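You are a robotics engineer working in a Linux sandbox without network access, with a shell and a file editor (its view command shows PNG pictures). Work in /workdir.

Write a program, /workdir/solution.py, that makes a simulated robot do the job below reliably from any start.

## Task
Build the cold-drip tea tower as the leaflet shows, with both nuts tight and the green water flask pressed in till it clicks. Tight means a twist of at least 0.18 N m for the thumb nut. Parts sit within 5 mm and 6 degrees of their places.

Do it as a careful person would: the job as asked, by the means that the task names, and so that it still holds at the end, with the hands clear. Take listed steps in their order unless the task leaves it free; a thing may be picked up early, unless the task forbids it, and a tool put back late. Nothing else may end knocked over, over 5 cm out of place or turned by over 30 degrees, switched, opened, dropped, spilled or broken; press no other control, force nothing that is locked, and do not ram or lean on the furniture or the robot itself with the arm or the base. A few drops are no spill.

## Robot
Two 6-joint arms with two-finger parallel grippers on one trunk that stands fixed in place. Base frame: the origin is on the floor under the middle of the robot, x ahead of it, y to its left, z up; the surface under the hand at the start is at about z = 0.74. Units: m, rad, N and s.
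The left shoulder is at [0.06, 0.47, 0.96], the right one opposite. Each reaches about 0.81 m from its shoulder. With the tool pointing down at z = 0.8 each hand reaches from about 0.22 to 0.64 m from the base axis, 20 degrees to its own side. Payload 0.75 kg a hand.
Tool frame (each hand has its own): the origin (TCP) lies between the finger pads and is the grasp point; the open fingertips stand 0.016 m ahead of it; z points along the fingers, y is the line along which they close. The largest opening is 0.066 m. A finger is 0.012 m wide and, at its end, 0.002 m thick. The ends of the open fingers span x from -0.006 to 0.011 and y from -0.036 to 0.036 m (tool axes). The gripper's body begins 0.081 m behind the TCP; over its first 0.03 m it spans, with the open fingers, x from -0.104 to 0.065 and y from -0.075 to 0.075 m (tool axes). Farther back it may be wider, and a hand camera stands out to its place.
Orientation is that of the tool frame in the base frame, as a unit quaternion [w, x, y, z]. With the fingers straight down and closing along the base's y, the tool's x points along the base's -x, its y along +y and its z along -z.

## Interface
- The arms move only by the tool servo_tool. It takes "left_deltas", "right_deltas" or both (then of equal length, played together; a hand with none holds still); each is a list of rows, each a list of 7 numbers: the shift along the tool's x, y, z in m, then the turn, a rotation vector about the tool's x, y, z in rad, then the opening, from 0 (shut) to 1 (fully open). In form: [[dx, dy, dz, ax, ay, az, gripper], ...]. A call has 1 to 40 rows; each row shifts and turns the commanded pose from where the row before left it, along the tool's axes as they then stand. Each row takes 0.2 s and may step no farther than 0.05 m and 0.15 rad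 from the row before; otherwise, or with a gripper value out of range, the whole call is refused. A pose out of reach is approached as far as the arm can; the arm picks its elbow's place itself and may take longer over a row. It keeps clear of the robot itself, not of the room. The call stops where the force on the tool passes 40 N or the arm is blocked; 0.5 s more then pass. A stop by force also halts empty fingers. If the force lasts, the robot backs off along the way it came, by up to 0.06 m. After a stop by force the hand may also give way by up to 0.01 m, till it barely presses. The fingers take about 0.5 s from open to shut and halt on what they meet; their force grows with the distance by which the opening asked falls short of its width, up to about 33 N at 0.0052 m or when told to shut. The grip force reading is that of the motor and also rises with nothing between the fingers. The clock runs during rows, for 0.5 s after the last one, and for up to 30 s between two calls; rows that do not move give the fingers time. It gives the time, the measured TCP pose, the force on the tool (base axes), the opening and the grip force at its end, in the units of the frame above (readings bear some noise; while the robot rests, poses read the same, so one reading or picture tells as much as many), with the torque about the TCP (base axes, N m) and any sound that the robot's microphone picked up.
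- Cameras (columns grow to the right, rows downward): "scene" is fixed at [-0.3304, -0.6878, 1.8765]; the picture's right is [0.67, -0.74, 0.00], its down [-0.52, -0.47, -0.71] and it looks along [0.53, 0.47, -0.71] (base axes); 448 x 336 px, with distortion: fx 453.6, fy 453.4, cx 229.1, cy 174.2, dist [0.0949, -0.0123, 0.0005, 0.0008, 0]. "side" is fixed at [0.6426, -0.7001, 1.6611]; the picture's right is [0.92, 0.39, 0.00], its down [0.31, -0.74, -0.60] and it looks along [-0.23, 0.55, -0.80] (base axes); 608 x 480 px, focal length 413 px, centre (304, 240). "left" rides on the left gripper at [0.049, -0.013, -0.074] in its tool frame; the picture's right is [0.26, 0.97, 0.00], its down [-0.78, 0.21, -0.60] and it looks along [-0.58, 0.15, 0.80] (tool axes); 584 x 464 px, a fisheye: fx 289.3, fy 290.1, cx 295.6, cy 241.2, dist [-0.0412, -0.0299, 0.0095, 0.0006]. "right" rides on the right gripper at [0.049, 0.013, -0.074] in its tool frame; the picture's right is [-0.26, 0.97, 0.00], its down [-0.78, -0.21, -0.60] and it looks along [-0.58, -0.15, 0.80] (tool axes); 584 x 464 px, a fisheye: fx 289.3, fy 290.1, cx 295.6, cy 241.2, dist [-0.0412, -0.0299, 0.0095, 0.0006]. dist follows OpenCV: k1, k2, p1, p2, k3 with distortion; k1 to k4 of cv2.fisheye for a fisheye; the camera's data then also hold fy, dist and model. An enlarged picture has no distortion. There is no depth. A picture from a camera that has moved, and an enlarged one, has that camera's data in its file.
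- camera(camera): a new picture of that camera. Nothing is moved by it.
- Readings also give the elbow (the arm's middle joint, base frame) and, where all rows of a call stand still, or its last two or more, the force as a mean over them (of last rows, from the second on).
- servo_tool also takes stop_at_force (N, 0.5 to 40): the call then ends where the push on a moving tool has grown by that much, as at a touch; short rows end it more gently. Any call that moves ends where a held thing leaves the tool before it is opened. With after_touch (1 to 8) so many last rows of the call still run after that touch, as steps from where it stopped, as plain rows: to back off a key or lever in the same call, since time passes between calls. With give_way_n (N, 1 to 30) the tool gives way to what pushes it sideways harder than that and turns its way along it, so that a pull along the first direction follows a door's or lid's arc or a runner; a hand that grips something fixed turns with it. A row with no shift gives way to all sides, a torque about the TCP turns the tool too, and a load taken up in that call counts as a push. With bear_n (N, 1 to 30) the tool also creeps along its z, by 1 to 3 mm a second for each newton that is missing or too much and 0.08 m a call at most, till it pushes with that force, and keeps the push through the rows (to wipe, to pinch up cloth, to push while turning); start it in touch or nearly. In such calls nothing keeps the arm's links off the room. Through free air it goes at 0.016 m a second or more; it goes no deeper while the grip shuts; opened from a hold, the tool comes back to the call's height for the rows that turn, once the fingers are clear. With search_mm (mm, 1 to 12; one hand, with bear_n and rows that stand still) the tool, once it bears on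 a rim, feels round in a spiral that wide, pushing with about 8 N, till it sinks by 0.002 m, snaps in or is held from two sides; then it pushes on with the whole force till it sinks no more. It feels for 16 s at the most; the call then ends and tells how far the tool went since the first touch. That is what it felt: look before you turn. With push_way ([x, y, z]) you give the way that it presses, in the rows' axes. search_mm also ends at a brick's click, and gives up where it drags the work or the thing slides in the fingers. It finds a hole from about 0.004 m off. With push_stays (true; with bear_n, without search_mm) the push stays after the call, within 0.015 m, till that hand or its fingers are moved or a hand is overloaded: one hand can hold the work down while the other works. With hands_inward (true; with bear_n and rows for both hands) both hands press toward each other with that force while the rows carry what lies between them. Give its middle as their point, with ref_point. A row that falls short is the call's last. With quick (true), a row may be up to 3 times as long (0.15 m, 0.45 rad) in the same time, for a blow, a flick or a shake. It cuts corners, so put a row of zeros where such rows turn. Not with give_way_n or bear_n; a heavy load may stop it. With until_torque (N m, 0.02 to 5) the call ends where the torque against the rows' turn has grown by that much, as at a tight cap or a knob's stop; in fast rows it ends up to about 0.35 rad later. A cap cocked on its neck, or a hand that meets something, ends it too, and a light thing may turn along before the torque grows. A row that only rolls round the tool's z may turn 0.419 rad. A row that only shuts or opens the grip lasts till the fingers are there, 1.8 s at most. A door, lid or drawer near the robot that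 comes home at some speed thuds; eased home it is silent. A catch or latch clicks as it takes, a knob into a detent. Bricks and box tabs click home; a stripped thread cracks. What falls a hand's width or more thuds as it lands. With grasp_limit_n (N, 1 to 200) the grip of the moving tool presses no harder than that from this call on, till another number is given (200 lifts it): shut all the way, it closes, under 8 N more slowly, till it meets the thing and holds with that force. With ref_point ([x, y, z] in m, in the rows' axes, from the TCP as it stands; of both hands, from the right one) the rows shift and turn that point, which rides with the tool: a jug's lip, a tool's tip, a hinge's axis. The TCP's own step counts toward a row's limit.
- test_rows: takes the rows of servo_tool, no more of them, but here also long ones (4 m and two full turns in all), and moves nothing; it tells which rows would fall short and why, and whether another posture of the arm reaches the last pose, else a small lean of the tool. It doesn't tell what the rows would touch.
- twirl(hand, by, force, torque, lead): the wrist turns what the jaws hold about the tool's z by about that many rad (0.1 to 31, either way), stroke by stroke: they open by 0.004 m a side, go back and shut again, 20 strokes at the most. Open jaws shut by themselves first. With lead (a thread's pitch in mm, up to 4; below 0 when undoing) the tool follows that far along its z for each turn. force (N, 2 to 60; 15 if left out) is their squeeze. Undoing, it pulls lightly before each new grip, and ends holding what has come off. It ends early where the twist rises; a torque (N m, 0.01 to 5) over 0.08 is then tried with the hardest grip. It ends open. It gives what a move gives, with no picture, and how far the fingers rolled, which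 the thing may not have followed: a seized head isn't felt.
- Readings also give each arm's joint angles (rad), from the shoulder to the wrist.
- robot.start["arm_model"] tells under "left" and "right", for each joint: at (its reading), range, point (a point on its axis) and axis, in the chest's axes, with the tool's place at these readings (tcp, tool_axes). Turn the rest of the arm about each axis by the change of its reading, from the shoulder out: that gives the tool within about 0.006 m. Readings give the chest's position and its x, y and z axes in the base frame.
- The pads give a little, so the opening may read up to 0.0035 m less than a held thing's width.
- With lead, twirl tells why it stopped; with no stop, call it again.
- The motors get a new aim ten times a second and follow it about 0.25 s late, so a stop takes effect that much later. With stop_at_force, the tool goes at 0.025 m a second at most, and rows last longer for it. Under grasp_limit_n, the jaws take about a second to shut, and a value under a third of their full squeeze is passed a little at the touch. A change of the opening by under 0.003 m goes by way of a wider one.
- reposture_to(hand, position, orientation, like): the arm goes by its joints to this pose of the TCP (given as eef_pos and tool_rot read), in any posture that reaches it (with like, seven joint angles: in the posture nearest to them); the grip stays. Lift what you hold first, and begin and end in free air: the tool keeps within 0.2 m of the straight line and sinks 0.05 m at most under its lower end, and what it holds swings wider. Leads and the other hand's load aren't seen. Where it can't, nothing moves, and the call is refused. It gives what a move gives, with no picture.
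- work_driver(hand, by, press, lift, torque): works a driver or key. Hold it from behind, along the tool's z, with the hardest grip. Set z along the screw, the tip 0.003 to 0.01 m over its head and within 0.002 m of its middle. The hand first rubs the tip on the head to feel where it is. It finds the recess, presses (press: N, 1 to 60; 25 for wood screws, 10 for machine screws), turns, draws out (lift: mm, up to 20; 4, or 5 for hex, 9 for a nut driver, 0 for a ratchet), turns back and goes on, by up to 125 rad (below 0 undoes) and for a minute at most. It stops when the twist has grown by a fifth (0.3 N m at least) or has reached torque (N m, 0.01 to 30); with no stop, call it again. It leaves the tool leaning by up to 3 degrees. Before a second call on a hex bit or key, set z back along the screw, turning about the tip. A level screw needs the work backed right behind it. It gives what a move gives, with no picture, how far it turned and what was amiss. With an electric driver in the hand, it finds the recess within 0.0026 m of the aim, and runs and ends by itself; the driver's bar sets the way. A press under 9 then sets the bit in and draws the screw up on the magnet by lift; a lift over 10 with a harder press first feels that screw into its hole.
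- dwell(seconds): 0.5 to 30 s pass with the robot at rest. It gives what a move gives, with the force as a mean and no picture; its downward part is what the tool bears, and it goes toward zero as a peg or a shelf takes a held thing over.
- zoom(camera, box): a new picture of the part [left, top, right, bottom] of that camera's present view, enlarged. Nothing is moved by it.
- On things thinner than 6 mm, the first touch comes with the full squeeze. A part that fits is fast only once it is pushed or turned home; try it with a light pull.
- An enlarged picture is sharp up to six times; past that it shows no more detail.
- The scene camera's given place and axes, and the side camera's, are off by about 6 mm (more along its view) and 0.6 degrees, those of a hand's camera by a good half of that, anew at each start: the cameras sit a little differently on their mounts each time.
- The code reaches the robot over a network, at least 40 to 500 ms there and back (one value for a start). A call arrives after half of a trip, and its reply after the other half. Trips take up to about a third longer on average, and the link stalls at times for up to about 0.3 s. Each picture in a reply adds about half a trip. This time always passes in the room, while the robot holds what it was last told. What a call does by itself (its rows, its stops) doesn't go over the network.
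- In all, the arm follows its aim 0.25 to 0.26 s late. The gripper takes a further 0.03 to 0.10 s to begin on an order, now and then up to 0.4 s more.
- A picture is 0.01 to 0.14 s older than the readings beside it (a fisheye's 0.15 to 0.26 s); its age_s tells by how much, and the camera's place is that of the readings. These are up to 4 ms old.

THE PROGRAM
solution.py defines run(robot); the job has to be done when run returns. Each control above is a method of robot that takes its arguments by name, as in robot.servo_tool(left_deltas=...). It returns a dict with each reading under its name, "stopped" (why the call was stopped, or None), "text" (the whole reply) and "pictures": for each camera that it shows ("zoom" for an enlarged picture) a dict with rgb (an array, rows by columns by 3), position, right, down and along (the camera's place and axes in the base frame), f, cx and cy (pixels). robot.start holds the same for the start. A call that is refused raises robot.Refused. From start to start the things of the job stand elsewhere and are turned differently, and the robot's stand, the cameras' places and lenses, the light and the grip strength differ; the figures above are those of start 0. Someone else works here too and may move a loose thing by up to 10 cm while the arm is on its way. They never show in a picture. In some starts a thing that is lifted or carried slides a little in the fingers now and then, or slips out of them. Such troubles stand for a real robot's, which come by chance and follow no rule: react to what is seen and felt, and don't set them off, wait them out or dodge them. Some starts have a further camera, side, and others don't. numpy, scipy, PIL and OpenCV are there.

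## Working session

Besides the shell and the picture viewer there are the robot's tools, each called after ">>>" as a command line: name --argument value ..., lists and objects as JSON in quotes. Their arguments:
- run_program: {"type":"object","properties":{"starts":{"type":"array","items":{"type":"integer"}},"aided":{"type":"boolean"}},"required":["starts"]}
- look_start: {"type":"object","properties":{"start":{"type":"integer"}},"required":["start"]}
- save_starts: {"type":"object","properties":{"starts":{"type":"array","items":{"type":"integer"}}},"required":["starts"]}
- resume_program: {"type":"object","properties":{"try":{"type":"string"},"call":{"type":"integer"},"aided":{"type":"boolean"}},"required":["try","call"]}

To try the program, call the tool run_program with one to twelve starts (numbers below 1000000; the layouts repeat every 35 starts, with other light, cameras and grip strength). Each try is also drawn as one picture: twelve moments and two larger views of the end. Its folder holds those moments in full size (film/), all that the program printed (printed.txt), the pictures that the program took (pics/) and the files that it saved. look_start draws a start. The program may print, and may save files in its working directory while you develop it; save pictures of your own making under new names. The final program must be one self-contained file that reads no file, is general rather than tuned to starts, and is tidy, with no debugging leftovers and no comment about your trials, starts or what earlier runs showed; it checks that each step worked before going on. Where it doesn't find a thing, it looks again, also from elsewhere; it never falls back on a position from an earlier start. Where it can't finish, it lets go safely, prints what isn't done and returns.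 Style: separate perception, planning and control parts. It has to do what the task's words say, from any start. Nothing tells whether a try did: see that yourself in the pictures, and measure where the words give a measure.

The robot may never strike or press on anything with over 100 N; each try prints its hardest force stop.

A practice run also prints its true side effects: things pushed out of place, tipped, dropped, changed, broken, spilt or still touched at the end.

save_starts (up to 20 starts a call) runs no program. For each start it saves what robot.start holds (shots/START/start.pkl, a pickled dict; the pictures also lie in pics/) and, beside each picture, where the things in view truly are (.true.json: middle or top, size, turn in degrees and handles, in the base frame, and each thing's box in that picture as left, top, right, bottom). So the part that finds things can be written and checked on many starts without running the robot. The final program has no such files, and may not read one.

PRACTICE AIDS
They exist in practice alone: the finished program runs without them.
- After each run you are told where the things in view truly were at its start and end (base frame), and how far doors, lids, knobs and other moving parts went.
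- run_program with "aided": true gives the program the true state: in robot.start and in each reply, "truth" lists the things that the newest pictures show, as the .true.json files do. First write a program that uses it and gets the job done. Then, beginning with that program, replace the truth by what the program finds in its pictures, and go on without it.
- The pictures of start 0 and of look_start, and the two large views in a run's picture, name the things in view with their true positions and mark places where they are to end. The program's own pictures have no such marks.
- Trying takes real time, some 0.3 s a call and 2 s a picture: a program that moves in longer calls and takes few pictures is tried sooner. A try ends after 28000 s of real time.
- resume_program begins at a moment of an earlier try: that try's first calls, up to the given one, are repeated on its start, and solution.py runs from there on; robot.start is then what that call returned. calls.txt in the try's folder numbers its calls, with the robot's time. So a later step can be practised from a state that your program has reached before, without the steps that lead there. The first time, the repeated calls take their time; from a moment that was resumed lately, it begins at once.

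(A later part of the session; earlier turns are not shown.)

>>> run_program --starts '[20,21,22,23,24,25,26,27,28,29,30,31]'

```text
start 20: the program ran to its end; ended at 2037 s after 1359 calls; force stops 0; side effects: none; picture: runs/041_start20/film.png
truly, at the start (base frame, m): tower post middle [0.438, 0.1, 0.751], turned -90.0 degrees; tower post middle [0.391, 0.17, 0.751], turned -91.0 degrees; square-holed shelf middle [0.483, -0.194, 0.746], turned 1.0 degrees; round-holed shelf middle [0.436, -0.279, 0.746], turned -1.0 degrees; glass carafe middle [0.426, 0.327, 0.782], turned -90.0 degrees; china funnel middle [0.537, 0.263, 0.75], turned 73.0 degrees; leaf chamber middle [0.457, 0.232, 0.777], turned 86.0 degrees; tall sieve middle [0.29, 0.281, 0.769], turned 108.0 degrees; rolled tea ball middle [0.269, 0.092, 0.754], turned -179.0 degrees; drip spreader middle [0.276, -0.007, 0.748], turned 162.0 degrees; brass dripper middle [0.363, -0.369, 0.76], turned -173.0 degrees; walnut lid middle [0.67, -0.264, 0.753], turned -2.0 degrees; thumb nut middle [0.272, -0.25, 0.753], turned -43.0 degrees; thumb nut middle [0.342, -0.062, 0.753], turned 106.0 degrees; green water flask middle [0.555, -0.396, 0.784], turned -49.0 degrees; tiny dish middle [0.31, -0.125, 0.746], turned -90.0 degrees
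truly, at the end (base frame, m): tower post middle [0.48, 0.018, 0.885], turned 178.0 degrees; tower post middle [0.48, -0.118, 0.885], turned 180.0 degrees; square-holed shelf middle [0.48, -0.05, 0.886], turned 90.0 degrees; round-holed shelf middle [0.479, -0.05, 1.004], turned -89.0 degrees; glass carafe middle [0.48, -0.051, 0.808], turned 15.0 degrees; china funnel middle [0.48, -0.051, 0.852], turned 166.0 degrees; leaf chamber middle [0.48, -0.049, 0.915], turned -173.0 degrees; tall sieve middle [0.48, -0.049, 0.933], turned -97.0 degrees; rolled tea ball middle [0.479, -0.05, 0.922], turned 143.0 degrees; drip spreader middle [0.481, -0.049, 0.965], turned 97.0 degrees; brass dripper middle [0.473, -0.051, 1.012], turned -90.0 degrees; walnut lid middle [0.479, -0.052, 1.114], turned -21.0 degrees; thumb nut middle [0.48, 0.018, 1.023], turned -172.0 degrees; thumb nut middle [0.48, -0.117, 1.023], turned 3.0 degrees; green water flask middle [0.479, -0.051, 1.063], turned -87.0 degrees
The tower is built.

start 21: the program ran to its end; ended at 2030 s after 1415 calls; force stops 0; side effects: none; picture: runs/041_start21/film.png
truly, at the start (base frame, m): tower post middle [0.49, 0.052, 0.751], turned -93.0 degrees; tower post middle [0.412, 0.113, 0.751], turned -87.0 degrees; square-holed shelf middle [0.5, -0.263, 0.746], turned -8.0 degrees; round-holed shelf middle [0.508, -0.348, 0.746], turned -1.0 degrees; glass carafe middle [0.353, 0.194, 0.782], turned -80.0 degrees; china funnel middle [0.663, 0.318, 0.75], turned 11.0 degrees; leaf chamber middle [0.531, 0.271, 0.777], turned 125.0 degrees; tall sieve middle [0.432, 0.317, 0.769], turned -78.0 degrees; rolled tea ball middle [0.371, -0.211, 0.754], turned 0.0 degrees;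 drip spreader middle [0.339, -0.389, 0.748], turned -46.0 degrees; brass dripper middle [0.537, -0.436, 0.76], turned -8.0 degrees; walnut lid middle [0.359, -0.493, 0.753], turned 15.0 degrees; thumb nut middle [0.272, 0.029, 0.753], turned 14.0 degrees; thumb nut middle [0.264, -0.038, 0.753], turned 39.0 degrees; green water flask middle [0.681, -0.266, 0.784], turned 29.0 degrees; tiny dish middle [0.31, -0.175, 0.746], turned -90.0 degrees
truly, at the end (base frame, m): tower post middle [0.48, -0.032, 0.884], turned 178.0 degrees; tower post middle [0.48, -0.168, 0.884], turned -1.0 degrees; square-holed shelf middle [0.48, -0.1, 0.886], turned 90.0 degrees; round-holed shelf middle [0.48, -0.1, 1.004], turned -89.0 degrees; glass carafe middle [0.48, -0.099, 0.808], turned -179.0 degrees; china funnel middle [0.479, -0.099, 0.852], turned 42.0 degrees; leaf chamber middle [0.48, -0.1, 0.914], turned 79.0 degrees; tall sieve middle [0.48, -0.099, 0.933], turned -34.0 degrees; rolled tea ball middle [0.48, -0.099, 0.922], turned 76.0 degrees; drip spreader middle [0.48, -0.099, 0.964], turned 114.0 degrees; brass dripper middle [0.474, -0.1, 1.012], turned -90.0 degrees; walnut lid middle [0.479, -0.101, 1.114], turned -148.0 degrees; thumb nut middle [0.48, -0.168, 1.023], turned -138.0 degrees; thumb nut middle [0.48, -0.032, 1.023], turned -70.0 degrees; green water flask middle [0.479, -0.1, 1.063], turned 22.0 degrees
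The tower is built.

start 22: the program ran to its end; ended at 1908 s after 1364 calls; force stops 0; side effects: none; picture: runs/041_start22/film.png
truly, at the start (base frame, m): tower post middle [0.42, 0.13, 0.751], turned -89.0 degrees; tower post middle [0.489, 0.189, 0.751], turned -90.0 degrees; square-holed shelf middle [0.484, -0.146, 0.746], turned 2.0 degrees; round-holed shelf middle [0.602, -0.234, 0.746], turned 1.0 degrees; glass carafe middle [0.499, 0.411, 0.782], turned -100.0 degrees; china funnel middle [0.408, 0.303, 0.75], turned -168.0 degrees; leaf chamber middle [0.486, 0.287, 0.777], turned -91.0 degrees; tall sieve middle [0.294, 0.259, 0.769], turned 3.0 degrees; rolled tea ball middle [0.295, 0.191, 0.754], turned -145.0 degrees; drip spreader middle [0.304, -0.333, 0.748], turned -6.0 degrees; brass dripper middle [0.311, -0.431, 0.76], turned 107.0 degrees; walnut lid middle [0.595, -0.401, 0.753], turned 98.0 degrees; thumb nut middle [0.321, -0.198, 0.753], turned -95.0 degrees; thumb nut middle [0.612, -0.058, 0.753], turned -162.0 degrees; green water flask middle [0.447, -0.337, 0.784], turned -123.0 degrees; tiny dish middle [0.31, -0.075, 0.746], turned -90.0 degrees
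truly, at the end (base frame, m): tower post middle [0.48, -0.068, 0.885], turned 179.0 degrees; tower post middle [0.48, 0.067, 0.885], turned -91.0 degrees; square-holed shelf middle [0.48, 0.0, 0.886], turned 90.0 degrees; round-holed shelf middle [0.479, 0.0, 1.004], turned 90.0 degrees; glass carafe middle [0.48, -0.001, 0.808], turned -20.0 degrees; china funnel middle [0.48, 0.0, 0.852], turned -131.0 degrees; leaf chamber middle [0.48, 0.001, 0.915], turned 5.0 degrees; tall sieve middle [0.479, 0.001, 0.933], turned 138.0 degrees; rolled tea ball middle [0.479, -0.002, 0.922], turned -2.0 degrees; drip spreader middle [0.479, 0.001, 0.965], turned 116.0 degrees; brass dripper middle [0.473, -0.001, 1.012], turned -90.0 degrees; walnut lid middle [0.478, 0.0, 1.114], turned -161.0 degrees; thumb nut middle [0.48, -0.068, 1.023], turned 170.0 degrees; thumb nut middle [0.48, 0.067, 1.023], turned 173.0 degrees; green water flask middle [0.479, -0.001, 1.063], turned -154.0 degrees
Setback: the tea ball is no longer where it was
The tower is built.

start 23: the program ran to its end; ended at 2328 s after 1581 calls; force stops 0; side effects: none; picture: runs/041_start23/film.png
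truly, at the start (base frame, m): tower post middle [0.552, 0.054, 0.751], turned -88.0 degrees; tower post middle [0.518, 0.101, 0.751], turned -92.0 degrees; square-holed shelf middle [0.686, -0.212, 0.746], turned 86.0 degrees; round-holed shelf middle [0.483, -0.3, 0.746], turned 28.0 degrees; glass carafe middle [0.627, 0.178, 0.782], turned 71.0 degrees; china funnel middle [0.5, 0.216, 0.75], turned 166.0 degrees; leaf chamber middle [0.431, 0.331, 0.777], turned 138.0 degrees; tall sieve middle [0.651, 0.333, 0.769], turned -54.0 degrees; rolled tea ball middle [0.407, -0.469, 0.754], turned 17.0 degrees; drip spreader middle [0.604, -0.464, 0.748], turned 72.0 degrees; brass dripper middle [0.327, -0.304, 0.76], turned 57.0 degrees; walnut lid middle [0.699, -0.377, 0.753], turned 122.0 degrees; thumb nut middle [0.36, -0.064, 0.753], turned 151.0 degrees; thumb nut middle [0.314, 0.184, 0.753], turned 38.0 degrees; green water flask middle [0.497, -0.579, 0.784], turned -92.0 degrees; tiny dish middle [0.36, -0.175, 0.746], turned -90.0 degrees
truly, at the end (base frame, m): tower post middle [0.53, -0.032, 0.885], turned -91.0 degrees; tower post middle [0.53, -0.168, 0.884], turned 0.0 degrees; square-holed shelf middle [0.53, -0.1, 0.886], turned 90.0 degrees; round-holed shelf middle [0.53, -0.099, 1.004], turned 91.0 degrees; glass carafe middle [0.531, -0.099, 0.808], turned -120.0 degrees; china funnel middle [0.53, -0.099, 0.852], turned 4.0 degrees; leaf chamber middle [0.529, -0.1, 0.915], turned 171.0 degrees; tall sieve middle [0.529, -0.101, 0.933], turned -59.0 degrees; drip spreader middle [0.528, -0.101, 0.965], turned 82.0 degrees; brass dripper middle [0.525, -0.1, 1.012], turned -89.0 degrees; walnut lid middle [0.53, -0.1, 1.114], turned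 108.0 degrees; thumb nut middle [0.53, -0.168, 1.023], turned -9.0 degrees; thumb nut middle [0.53, -0.032, 1.023], turned 117.0 degrees; green water flask middle [0.53, -0.1, 1.063], turned -8.0 degrees
Setback: the glass carafe isn't where it was left
Setback: the square-holed shelf isn't where it was left
Setback: the round-holed shelf slipped out of the fingers
Setback: the brass dripper is not turned as it was
The tower is built.

start 24: the program ran to its end; ended at 2425 s after 1391 calls; force stops 0; side effects: none; picture: runs/041_start24/film.png
truly, at the start (base frame, m): tower post middle [0.4, 0.185, 0.751], turned -89.0 degrees; tower post middle [0.397, 0.259, 0.751], turned -93.0 degrees; square-holed shelf middle [0.507, -0.099, 0.746], turned 5.0 degrees; round-holed shelf middle [0.707, -0.28, 0.746], turned 33.0 degrees; glass carafe middle [0.467, 0.327, 0.782], turned 175.0 degrees; china funnel middle [0.29, 0.408, 0.75], turned 132.0 degrees; leaf chamber middle [0.551, 0.383, 0.777], turned 92.0 degrees; tall sieve middle [0.428, 0.545, 0.769], turned 103.0 degrees; rolled tea ball middle [0.376, 0.133, 0.754], turned -79.0 degrees; drip spreader middle [0.409, -0.396, 0.748], turned -61.0 degrees; brass dripper middle [0.328, -0.247, 0.76], turned -117.0 degrees; walnut lid middle [0.539, -0.287, 0.753], turned -112.0 degrees; thumb nut middle [0.377, 0.37, 0.753], turned 8.0 degrees; thumb nut middle [0.507, -0.174, 0.753], turned -140.0 degrees; green water flask middle [0.68, -0.106, 0.784], turned -136.0 degrees; tiny dish middle [0.31, -0.025, 0.746], turned -90.0 degrees
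truly, at the end (base frame, m): tower post middle [0.48, 0.118, 0.885], turned -92.0 degrees; tower post middle [0.48, -0.018, 0.884], turned 180.0 degrees; square-holed shelf middle [0.48, 0.05, 0.886], turned 90.0 degrees; round-holed shelf middle [0.48, 0.05, 1.004], turned 91.0 degrees; glass carafe middle [0.48, 0.049, 0.808], turned 102.0 degrees; china funnel middle [0.48, 0.05, 0.852], turned -33.0 degrees; leaf chamber middle [0.481, 0.05, 0.915], turned 177.0 degrees; tall sieve middle [0.481, 0.049, 0.933], turned -162.0 degrees; rolled tea ball middle [0.482, 0.05, 0.922], turned -125.0 degrees; drip spreader middle [0.481, 0.048, 0.965], turned -96.0 degrees; brass dripper middle [0.474, 0.049, 1.012], turned -90.0 degrees; walnut lid middle [0.48, 0.05, 1.114], turned -81.0 degrees; thumb nut middle [0.48, 0.118, 1.023], turned 63.0 degrees; thumb nut middle [0.48, -0.018, 1.023], turned 155.0 degrees; green water flask middle [0.48, 0.049, 1.063], turned -86.0 degrees
The tower is built.

start 25: the program ran to its end; ended at 2126 s after 1720 calls; force stops 0; side effects: none; picture: runs/041_start25/film.png
truly, at the start (base frame, m): tower post middle [0.495, 0.093, 0.751], turned -84.0 degrees; tower post middle [0.477, 0.155, 0.751], turned -89.0 degrees; square-holed shelf middle [0.699, -0.198, 0.746], turned 88.0 degrees; round-holed shelf middle [0.645, -0.45, 0.746], turned 113.0 degrees; glass carafe middle [0.569, 0.337, 0.782], turned -45.0 degrees; china funnel middle [0.356, 0.233, 0.75], turned 53.0 degrees; leaf chamber middle [0.522, 0.235, 0.777], turned -27.0 degrees; tall sieve middle [0.655, 0.237, 0.769], turned 163.0 degrees; rolled tea ball middle [0.438, -0.08, 0.753], turned 62.0 degrees; drip spreader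 middle [0.318, -0.142, 0.748], turned -21.0 degrees; brass dripper middle [0.358, -0.294, 0.76], turned -165.0 degrees; walnut lid middle [0.476, -0.282, 0.753], turned 3.0 degrees; thumb nut middle [0.378, 0.006, 0.753], turned -33.0 degrees; thumb nut middle [0.378, -0.044, 0.753], turned -5.0 degrees; green water flask middle [0.42, -0.417, 0.784], turned -155.0 degrees; tiny dish middle [0.4, -0.102, 0.746], turned -91.0 degrees
truly, at the end (base frame, m): tower post middle [0.53, 0.018, 0.885], turned -92.0 degrees; tower post middle [0.53, -0.118, 0.885], turned -2.0 degrees; square-holed shelf middle [0.53, -0.05, 0.886], turned 90.0 degrees; round-holed shelf middle [0.529, -0.049, 1.004], turned -90.0 degrees; glass carafe middle [0.53, -0.051, 0.808], turned 28.0 degrees; china funnel middle [0.53, -0.051, 0.852], turned 124.0 degrees; leaf chamber middle [0.53, -0.051, 0.915], turned -4.0 degrees; tall sieve middle [0.53, -0.052, 0.933], turned 166.0 degrees; rolled tea ball middle [0.525, -0.05, 0.921], turned 57.0 degrees; drip spreader middle [0.529, -0.052, 0.965], turned -152.0 degrees; brass dripper middle [0.524, -0.05, 1.012], turned -90.0 degrees; walnut lid middle [0.529, -0.051, 1.114], turned -55.0 degrees; thumb nut middle [0.53, -0.118, 1.023], turned -129.0 degrees; thumb nut middle [0.53, 0.018, 1.023], turned -120.0 degrees; green water flask middle [0.53, -0.05, 1.063], turned 145.0 degrees
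Setback: the post isn't where it was left
Setback: the post doesn't go in
Setback: the square-holed shelf isn't where it was left
Setback: the fingers don't get round the green water flask
The tower is built.

start 26: the program ran to its end; ended at 2027 s after 1348 calls; force stops 0; side effects: none; picture: runs/041_start26/film.png
truly, at the start (base frame, m): tower post middle [0.442, 0.099, 0.751], turned -92.0 degrees; tower post middle [0.445, 0.15, 0.751], turned -90.0 degrees; square-holed shelf middle [0.492, -0.198, 0.746], turned 4.0 degrees; round-holed shelf middle [0.698, -0.24, 0.746], turned -22.0 degrees; glass carafe middle [0.523, 0.246, 0.782], turned 12.0 degrees; china funnel middle [0.505, 0.387, 0.75], turned -160.0 degrees; leaf chamber middle [0.346, 0.357, 0.777], turned -98.0 degrees; tall sieve middle [0.321, 0.249, 0.769], turned 41.0 degrees; rolled tea ball middle [0.374, 0.001, 0.754], turned 72.0 degrees; drip spreader middle [0.305, -0.238, 0.748], turned 140.0 degrees; brass dripper middle [0.304, -0.332, 0.76], turned 155.0 degrees; walnut lid middle [0.528, -0.307, 0.753], turned -117.0 degrees; thumb nut middle [0.386, -0.276, 0.753], turned -172.0 degrees; thumb nut middle [0.435, 0.2, 0.753], turned 135.0 degrees; green water flask middle [0.597, -0.471, 0.784], turned 61.0 degrees; marble plinth middle [0.48, -0.05, 0.755], turned -90.0 degrees
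truly, at the end (base frame, m): tower post middle [0.48, 0.018, 0.885], turned 179.0 degrees; tower post middle [0.48, -0.118, 0.885], turned 179.0 degrees; square-holed shelf middle [0.48, -0.05, 0.886], turned 90.0 degrees; round-holed shelf middle [0.48, -0.05, 1.004], turned 91.0 degrees; glass carafe middle [0.481, -0.05, 0.808], turned -29.0 degrees; china funnel middle [0.481, -0.051, 0.852], turned -65.0 degrees; leaf chamber middle [0.48, -0.05, 0.915], turned 37.0 degrees; tall sieve middle [0.48, -0.05, 0.933], turned -177.0 degrees; rolled tea ball middle [0.479, -0.049, 0.922], turned 137.0 degrees; drip spreader middle [0.48, -0.049, 0.965], turned -39.0 degrees; brass dripper middle [0.474, -0.051, 1.012], turned -90.0 degrees; walnut lid middle [0.479, -0.051, 1.114], turned -166.0 degrees; thumb nut middle [0.48, -0.118, 1.023], turned 104.0 degrees; thumb nut middle [0.48, 0.018, 1.023], turned 175.0 degrees; green water flask middle [0.48, -0.051, 1.063], turned 46.0 degrees
The tower is built.

start 27: the program ran to its end; ended at 8045 s after 3460 calls; force stops 0; side effects: none; picture: runs/041_start27/film.png
truly, at the start (base frame, m): tower post middle [0.489, 0.139, 0.751], turned -92.0 degrees; tower post middle [0.57, 0.204, 0.751], turned -94.0 degrees; square-holed shelf middle [0.591, -0.143, 0.746], turned 1.0 degrees; round-holed shelf middle [0.587, -0.257, 0.746], turned -1.0 degrees; glass carafe middle [0.691, 0.283, 0.782], turned -170.0 degrees; china funnel middle [0.473, 0.398, 0.75], turned -102.0 degrees; leaf chamber middle [0.628, 0.387, 0.777], turned -6.0 degrees; tall sieve middle [0.392, 0.299, 0.769], turned -44.0 degrees; rolled tea ball middle [0.41, 0.062, 0.754], turned 19.0 degrees;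 drip spreader middle [0.62, -0.413, 0.748], turned 111.0 degrees; brass dripper middle [0.438, -0.184, 0.76], turned -145.0 degrees; walnut lid middle [0.49, -0.391, 0.753], turned 110.0 degrees; thumb nut middle [0.362, 0.198, 0.753], turned -18.0 degrees; thumb nut middle [0.369, -0.226, 0.753], turned -100.0 degrees; green water flask middle [0.779, -0.304, 0.784], turned 90.0 degrees; tiny dish middle [0.41, -0.075, 0.746], turned -90.0 degrees
truly, at the end (base frame, m): tower post middle [0.58, -0.068, 0.885], turned -90.0 degrees; tower post middle [0.58, 0.068, 0.885], turned -90.0 degrees; square-holed shelf middle [0.467, 0.104, 0.746], turned -84.0 degrees; round-holed shelf middle [0.587, -0.257, 0.746], turned -1.0 degrees; glass carafe middle [0.58, 0.0, 0.808], turned 165.0 degrees; china funnel middle [0.58, -0.001, 0.852], turned -104.0 degrees; leaf chamber middle [0.628, 0.387, 0.777], turned -6.0 degrees; tall sieve middle [0.392, 0.299, 0.769], turned -44.0 degrees; rolled tea ball middle [0.41, 0.062, 0.754], turned 19.0 degrees; drip spreader middle [0.62, -0.413, 0.748], turned 111.0 degrees; brass dripper middle [0.438, -0.184, 0.76], turned -145.0 degrees; walnut lid middle [0.49, -0.391, 0.753], turned 110.0 degrees; thumb nut middle [0.362, 0.198, 0.753], turned -18.0 degrees; thumb nut middle [0.369, -0.226, 0.753], turned -100.0 degrees; green water flask middle [0.779, -0.304, 0.784], turned 90.0 degrees
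Setback: the square-holed shelf gets no nearer to its seat
Setback: the square-holed shelf gets no nearer to its seat
Setback: the square-holed shelf gets no nearer to its seat
Setback: the square-holed shelf gets no nearer to its seat
Setback: the square-holed shelf gets no nearer to its seat
Setback: the square-holed shelf gets no nearer to its seat
Setback: the square-holed shelf gets no nearer to its seat
Setback: the square-holed shelf gets no nearer to its seat
Setback: the square-holed shelf gets no nearer to its seat
Setback: the square-holed shelf gets no nearer to its seat
Setback: the square-holed shelf gets no nearer to its seat
Setback: the square-holed shelf gets no nearer to its seat
Giving up: too many setbacks
Not done: square-holed shelf, leaf chamber, sieve, tea ball, drip spreader, round-holed shelf, thumb nut, thumb nut, brass dripper, green water flask, walnut lid

start 28: the program ran to its end; ended at 1784 s after 1423 calls; force stops 0; side effects: none; picture: runs/041_start28/film.png
truly, at the start (base frame, m): tower post middle [0.451, 0.095, 0.751], turned -94.0 degrees; tower post middle [0.467, 0.15, 0.751], turned -87.0 degrees; square-holed shelf middle [0.478, -0.227, 0.746], turned 2.0 degrees; round-holed shelf middle [0.671, -0.337, 0.746], turned 171.0 degrees; glass carafe middle [0.48, 0.226, 0.782], turned 22.0 degrees; china funnel middle [0.322, 0.391, 0.75], turned 177.0 degrees; leaf chamber middle [0.522, 0.426, 0.777], turned 106.0 degrees; tall sieve middle [0.343, 0.244, 0.769], turned 165.0 degrees; rolled tea ball middle [0.629, -0.052, 0.754], turned -17.0 degrees; drip spreader middle [0.278, -0.217, 0.748], turned 1.0 degrees; brass dripper middle [0.428, -0.43, 0.76], turned -41.0 degrees; walnut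 lid middle [0.364, -0.319, 0.753], turned 105.0 degrees; thumb nut middle [0.281, 0.041, 0.753], turned 5.0 degrees; thumb nut middle [0.387, -0.132, 0.753], turned 120.0 degrees; green water flask middle [0.542, -0.472, 0.784], turned -4.0 degrees; tiny dish middle [0.31, -0.125, 0.746], turned -90.0 degrees
truly, at the end (base frame, m): tower post middle [0.48, -0.118, 0.885], turned 179.0 degrees; tower post middle [0.48, 0.018, 0.885], turned -92.0 degrees; square-holed shelf middle [0.48, -0.05, 0.886], turned 90.0 degrees; round-holed shelf middle [0.48, -0.05, 1.004], turned -89.0 degrees; glass carafe middle [0.481, -0.05, 0.808], turned -30.0 degrees; china funnel middle [0.48, -0.05, 0.852], turned -114.0 degrees; leaf chamber middle [0.48, -0.049, 0.915], turned -180.0 degrees; tall sieve middle [0.481, -0.049, 0.933], turned -72.0 degrees; rolled tea ball middle [0.48, -0.048, 0.922], turned -83.0 degrees; drip spreader middle [0.481, -0.05, 0.965], turned 178.0 degrees; brass dripper middle [0.474, -0.05, 1.012], turned -91.0 degrees; walnut lid middle [0.479, -0.05, 1.114], turned 18.0 degrees; thumb nut middle [0.48, -0.118, 1.023], turned -98.0 degrees; thumb nut middle [0.48, 0.018, 1.023], turned -178.0 degrees; green water flask middle [0.48, -0.051, 1.063], turned -36.0 degrees
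The tower is built.

start 29: the program ran to its end; ended at 1897 s after 1426 calls; force stops 0; side effects: none; picture: runs/041_start29/film.png
truly, at the start (base frame, m): tower post middle [0.511, 0.156, 0.751], turned -91.0 degrees; tower post middle [0.474, 0.239, 0.751], turned -108.0 degrees; square-holed shelf middle [0.572, -0.168, 0.746], turned 15.0 degrees; round-holed shelf middle [0.589, -0.28, 0.746], turned -4.0 degrees; glass carafe middle [0.559, 0.367, 0.782], turned 149.0 degrees; china funnel middle [0.379, 0.08, 0.75], turned 11.0 degrees; leaf chamber middle [0.458, 0.505, 0.777], turned 104.0 degrees; tall sieve middle [0.429, 0.409, 0.769], turned -41.0 degrees; rolled tea ball middle [0.38, -0.01, 0.754], turned -154.0 degrees; drip spreader middle [0.365, -0.2, 0.748], turned -43.0 degrees; brass dripper middle [0.345, -0.35, 0.76], turned 31.0 degrees; walnut lid middle [0.748, -0.313, 0.753], turned 16.0 degrees; thumb nut middle [0.299, 0.093, 0.753], turned 43.0 degrees; thumb nut middle [0.304, 0.157, 0.753], turned 178.0 degrees; green water flask middle [0.529, -0.373, 0.784], turned 75.0 degrees; tiny dish middle [0.36, -0.075, 0.746], turned -90.0 degrees
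truly, at the end (base frame, m): tower post middle [0.53, 0.068, 0.885], turned -92.0 degrees; tower post middle [0.53, -0.068, 0.885], turned 179.0 degrees; square-holed shelf middle [0.53, 0.0, 0.886], turned 90.0 degrees; round-holed shelf middle [0.53, 0.0, 1.004], turned 91.0 degrees; glass carafe middle [0.531, 0.0, 0.808], turned 85.0 degrees; china funnel middle [0.531, 0.0, 0.852], turned 136.0 degrees; leaf chamber middle [0.531, 0.0, 0.915], turned -171.0 degrees; tall sieve middle [0.531, 0.0, 0.933], turned -126.0 degrees; drip spreader middle [0.532, -0.001, 0.965], turned 21.0 degrees; brass dripper middle [0.524, 0.0, 1.012], turned -91.0 degrees; walnut lid middle [0.53, 0.0, 1.114], turned 78.0 degrees; thumb nut middle [0.53, -0.068, 1.023], turned -55.0 degrees; thumb nut middle [0.53, 0.068, 1.023], turned -96.0 degrees; green water flask middle [0.53, 0.0, 1.063], turned 78.0 degrees
The tower is built.

start 30: the program ran to its end; ended at 7300 s after 3499 calls; force stops 0; side effects: none; picture: runs/041_start30/film.png
truly, at the start (base frame, m): tower post middle [0.557, 0.101, 0.751], turned -92.0 degrees; tower post middle [0.561, 0.183, 0.751], turned -87.0 degrees; square-holed shelf middle [0.535, -0.213, 0.746], turned 1.0 degrees; round-holed shelf middle [0.594, -0.317, 0.746], turned -170.0 degrees; glass carafe middle [0.634, 0.259, 0.782], turned -79.0 degrees; china funnel middle [0.469, 0.282, 0.75], turned -106.0 degrees; leaf chamber middle [0.579, 0.384, 0.777], turned -86.0 degrees; tall sieve middle [0.436, 0.374, 0.769], turned 95.0 degrees; rolled tea ball middle [0.371, -0.224, 0.754], turned -60.0 degrees; drip spreader middle [0.504, -0.437, 0.748], turned -23.0 degrees; brass dripper middle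 [0.389, -0.321, 0.76], turned -103.0 degrees; walnut lid middle [0.606, -0.46, 0.753], turned -93.0 degrees; thumb nut middle [0.38, -0.031, 0.753], turned 37.0 degrees; thumb nut middle [0.448, -0.057, 0.753], turned 146.0 degrees; green water flask middle [0.749, -0.369, 0.784], turned 69.0 degrees; tiny dish middle [0.41, -0.125, 0.746], turned -90.0 degrees
truly, at the end (base frame, m): tower post middle [0.58, -0.118, 0.884], turned -90.0 degrees; tower post middle [0.58, 0.018, 0.884], turned -90.0 degrees; square-holed shelf middle [0.58, -0.05, 0.886], turned 90.0 degrees; round-holed shelf middle [0.428, 0.064, 0.746], turned -68.0 degrees; glass carafe middle [0.58, -0.05, 0.808], turned -118.0 degrees; china funnel middle [0.581, -0.05, 0.852], turned 113.0 degrees; leaf chamber middle [0.58, -0.049, 0.914], turned -47.0 degrees; tall sieve middle [0.581, -0.05, 0.933], turned 125.0 degrees; rolled tea ball middle [0.58, -0.05, 0.922], turned 15.0 degrees; drip spreader middle [0.58, -0.049, 0.964], turned -94.0 degrees; brass dripper middle [0.389, -0.321, 0.76], turned -103.0 degrees; walnut lid middle [0.606, -0.46, 0.753], turned -93.0 degrees; thumb nut middle [0.38, -0.031, 0.753], turned 37.0 degrees; thumb nut middle [0.448, -0.057, 0.753], turned 146.0 degrees; green water flask middle [0.749, -0.369, 0.784], turned 69.0 degrees
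Setback: the round-holed shelf isn't where it was left
Setback: the round-holed shelf gets no nearer to its seat
Setback: the round-holed shelf gets no nearer to its seat
Setback: the round-holed shelf gets no nearer to its seat
Setback: the round-holed shelf isn't where it was left
Setback: the round-holed shelf gets no nearer to its seat
Setback: the round-holed shelf gets no nearer to its seat
Setback: the round-holed shelf gets no nearer to its seat
Setback: the round-holed shelf gets no nearer to its seat
Setback: the round-holed shelf gets no nearer to its seat
Setback: the round-holed shelf isn't where it was left
Setback: the round-holed shelf gets no nearer to its seat
Giving up: too many setbacks
Not done: round-holed shelf, thumb nut, thumb nut, brass dripper, green water flask, walnut lid

start 31: the program ran to its end; ended at 2243 s after 1380 calls; force stops 0; side effects: none; picture: runs/041_start31/film.png
truly, at the start (base frame, m): tower post middle [0.451, 0.089, 0.751], turned -93.0 degrees; tower post middle [0.431, 0.162, 0.751], turned -92.0 degrees; square-holed shelf middle [0.567, -0.214, 0.746], turned 174.0 degrees; round-holed shelf middle [0.497, -0.296, 0.746], turned 0.0 degrees; glass carafe middle [0.34, 0.243, 0.782], turned 49.0 degrees; china funnel middle [0.334, -0.021, 0.75], turned -180.0 degrees; leaf chamber middle [0.498, 0.341, 0.777], turned -42.0 degrees; tall sieve middle [0.34, 0.367, 0.769], turned -165.0 degrees; rolled tea ball middle [0.594, -0.041, 0.754], turned -177.0 degrees; drip spreader middle [0.349, -0.265, 0.748], turned -6.0 degrees; brass dripper middle [0.346, -0.343, 0.76], turned -175.0 degrees; walnut lid middle [0.455, -0.378, 0.753], turned 165.0 degrees; thumb nut middle [0.482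, 0.239, 0.753], turned 75.0 degrees; thumb nut middle [0.276, -0.312, 0.753], turned 58.0 degrees; green water flask middle [0.527, -0.499, 0.784], turned 64.0 degrees; tiny dish middle [0.31, -0.125, 0.746], turned -90.0 degrees
truly, at the end (base frame, m): tower post middle [0.48, 0.018, 0.885], turned 178.0 degrees; tower post middle [0.48, -0.118, 0.885], turned 179.0 degrees; square-holed shelf middle [0.48, -0.05, 0.886], turned -90.0 degrees; round-holed shelf middle [0.48, -0.05, 1.004], turned 91.0 degrees; glass carafe middle [0.48, -0.049, 0.808], turned -22.0 degrees; china funnel middle [0.48, -0.049, 0.852], turned 75.0 degrees; leaf chamber middle [0.48, -0.05, 0.915], turned -109.0 degrees; tall sieve middle [0.48, -0.05, 0.933], turned 90.0 degrees; rolled tea ball middle [0.48, -0.051, 0.922], turned -79.0 degrees; drip spreader middle [0.479, -0.05, 0.965], turned 93.0 degrees; brass dripper middle [0.473, -0.051, 1.012], turned -90.0 degrees; walnut lid middle [0.478, -0.051, 1.114], turned 167.0 degrees; thumb nut middle [0.48, 0.018, 1.023], turned 118.0 degrees; thumb nut middle [0.48, -0.118, 1.023], turned 162.0 degrees; green water flask middle [0.479, -0.051, 1.063], turned -171.0 degrees
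The tower is built.
```

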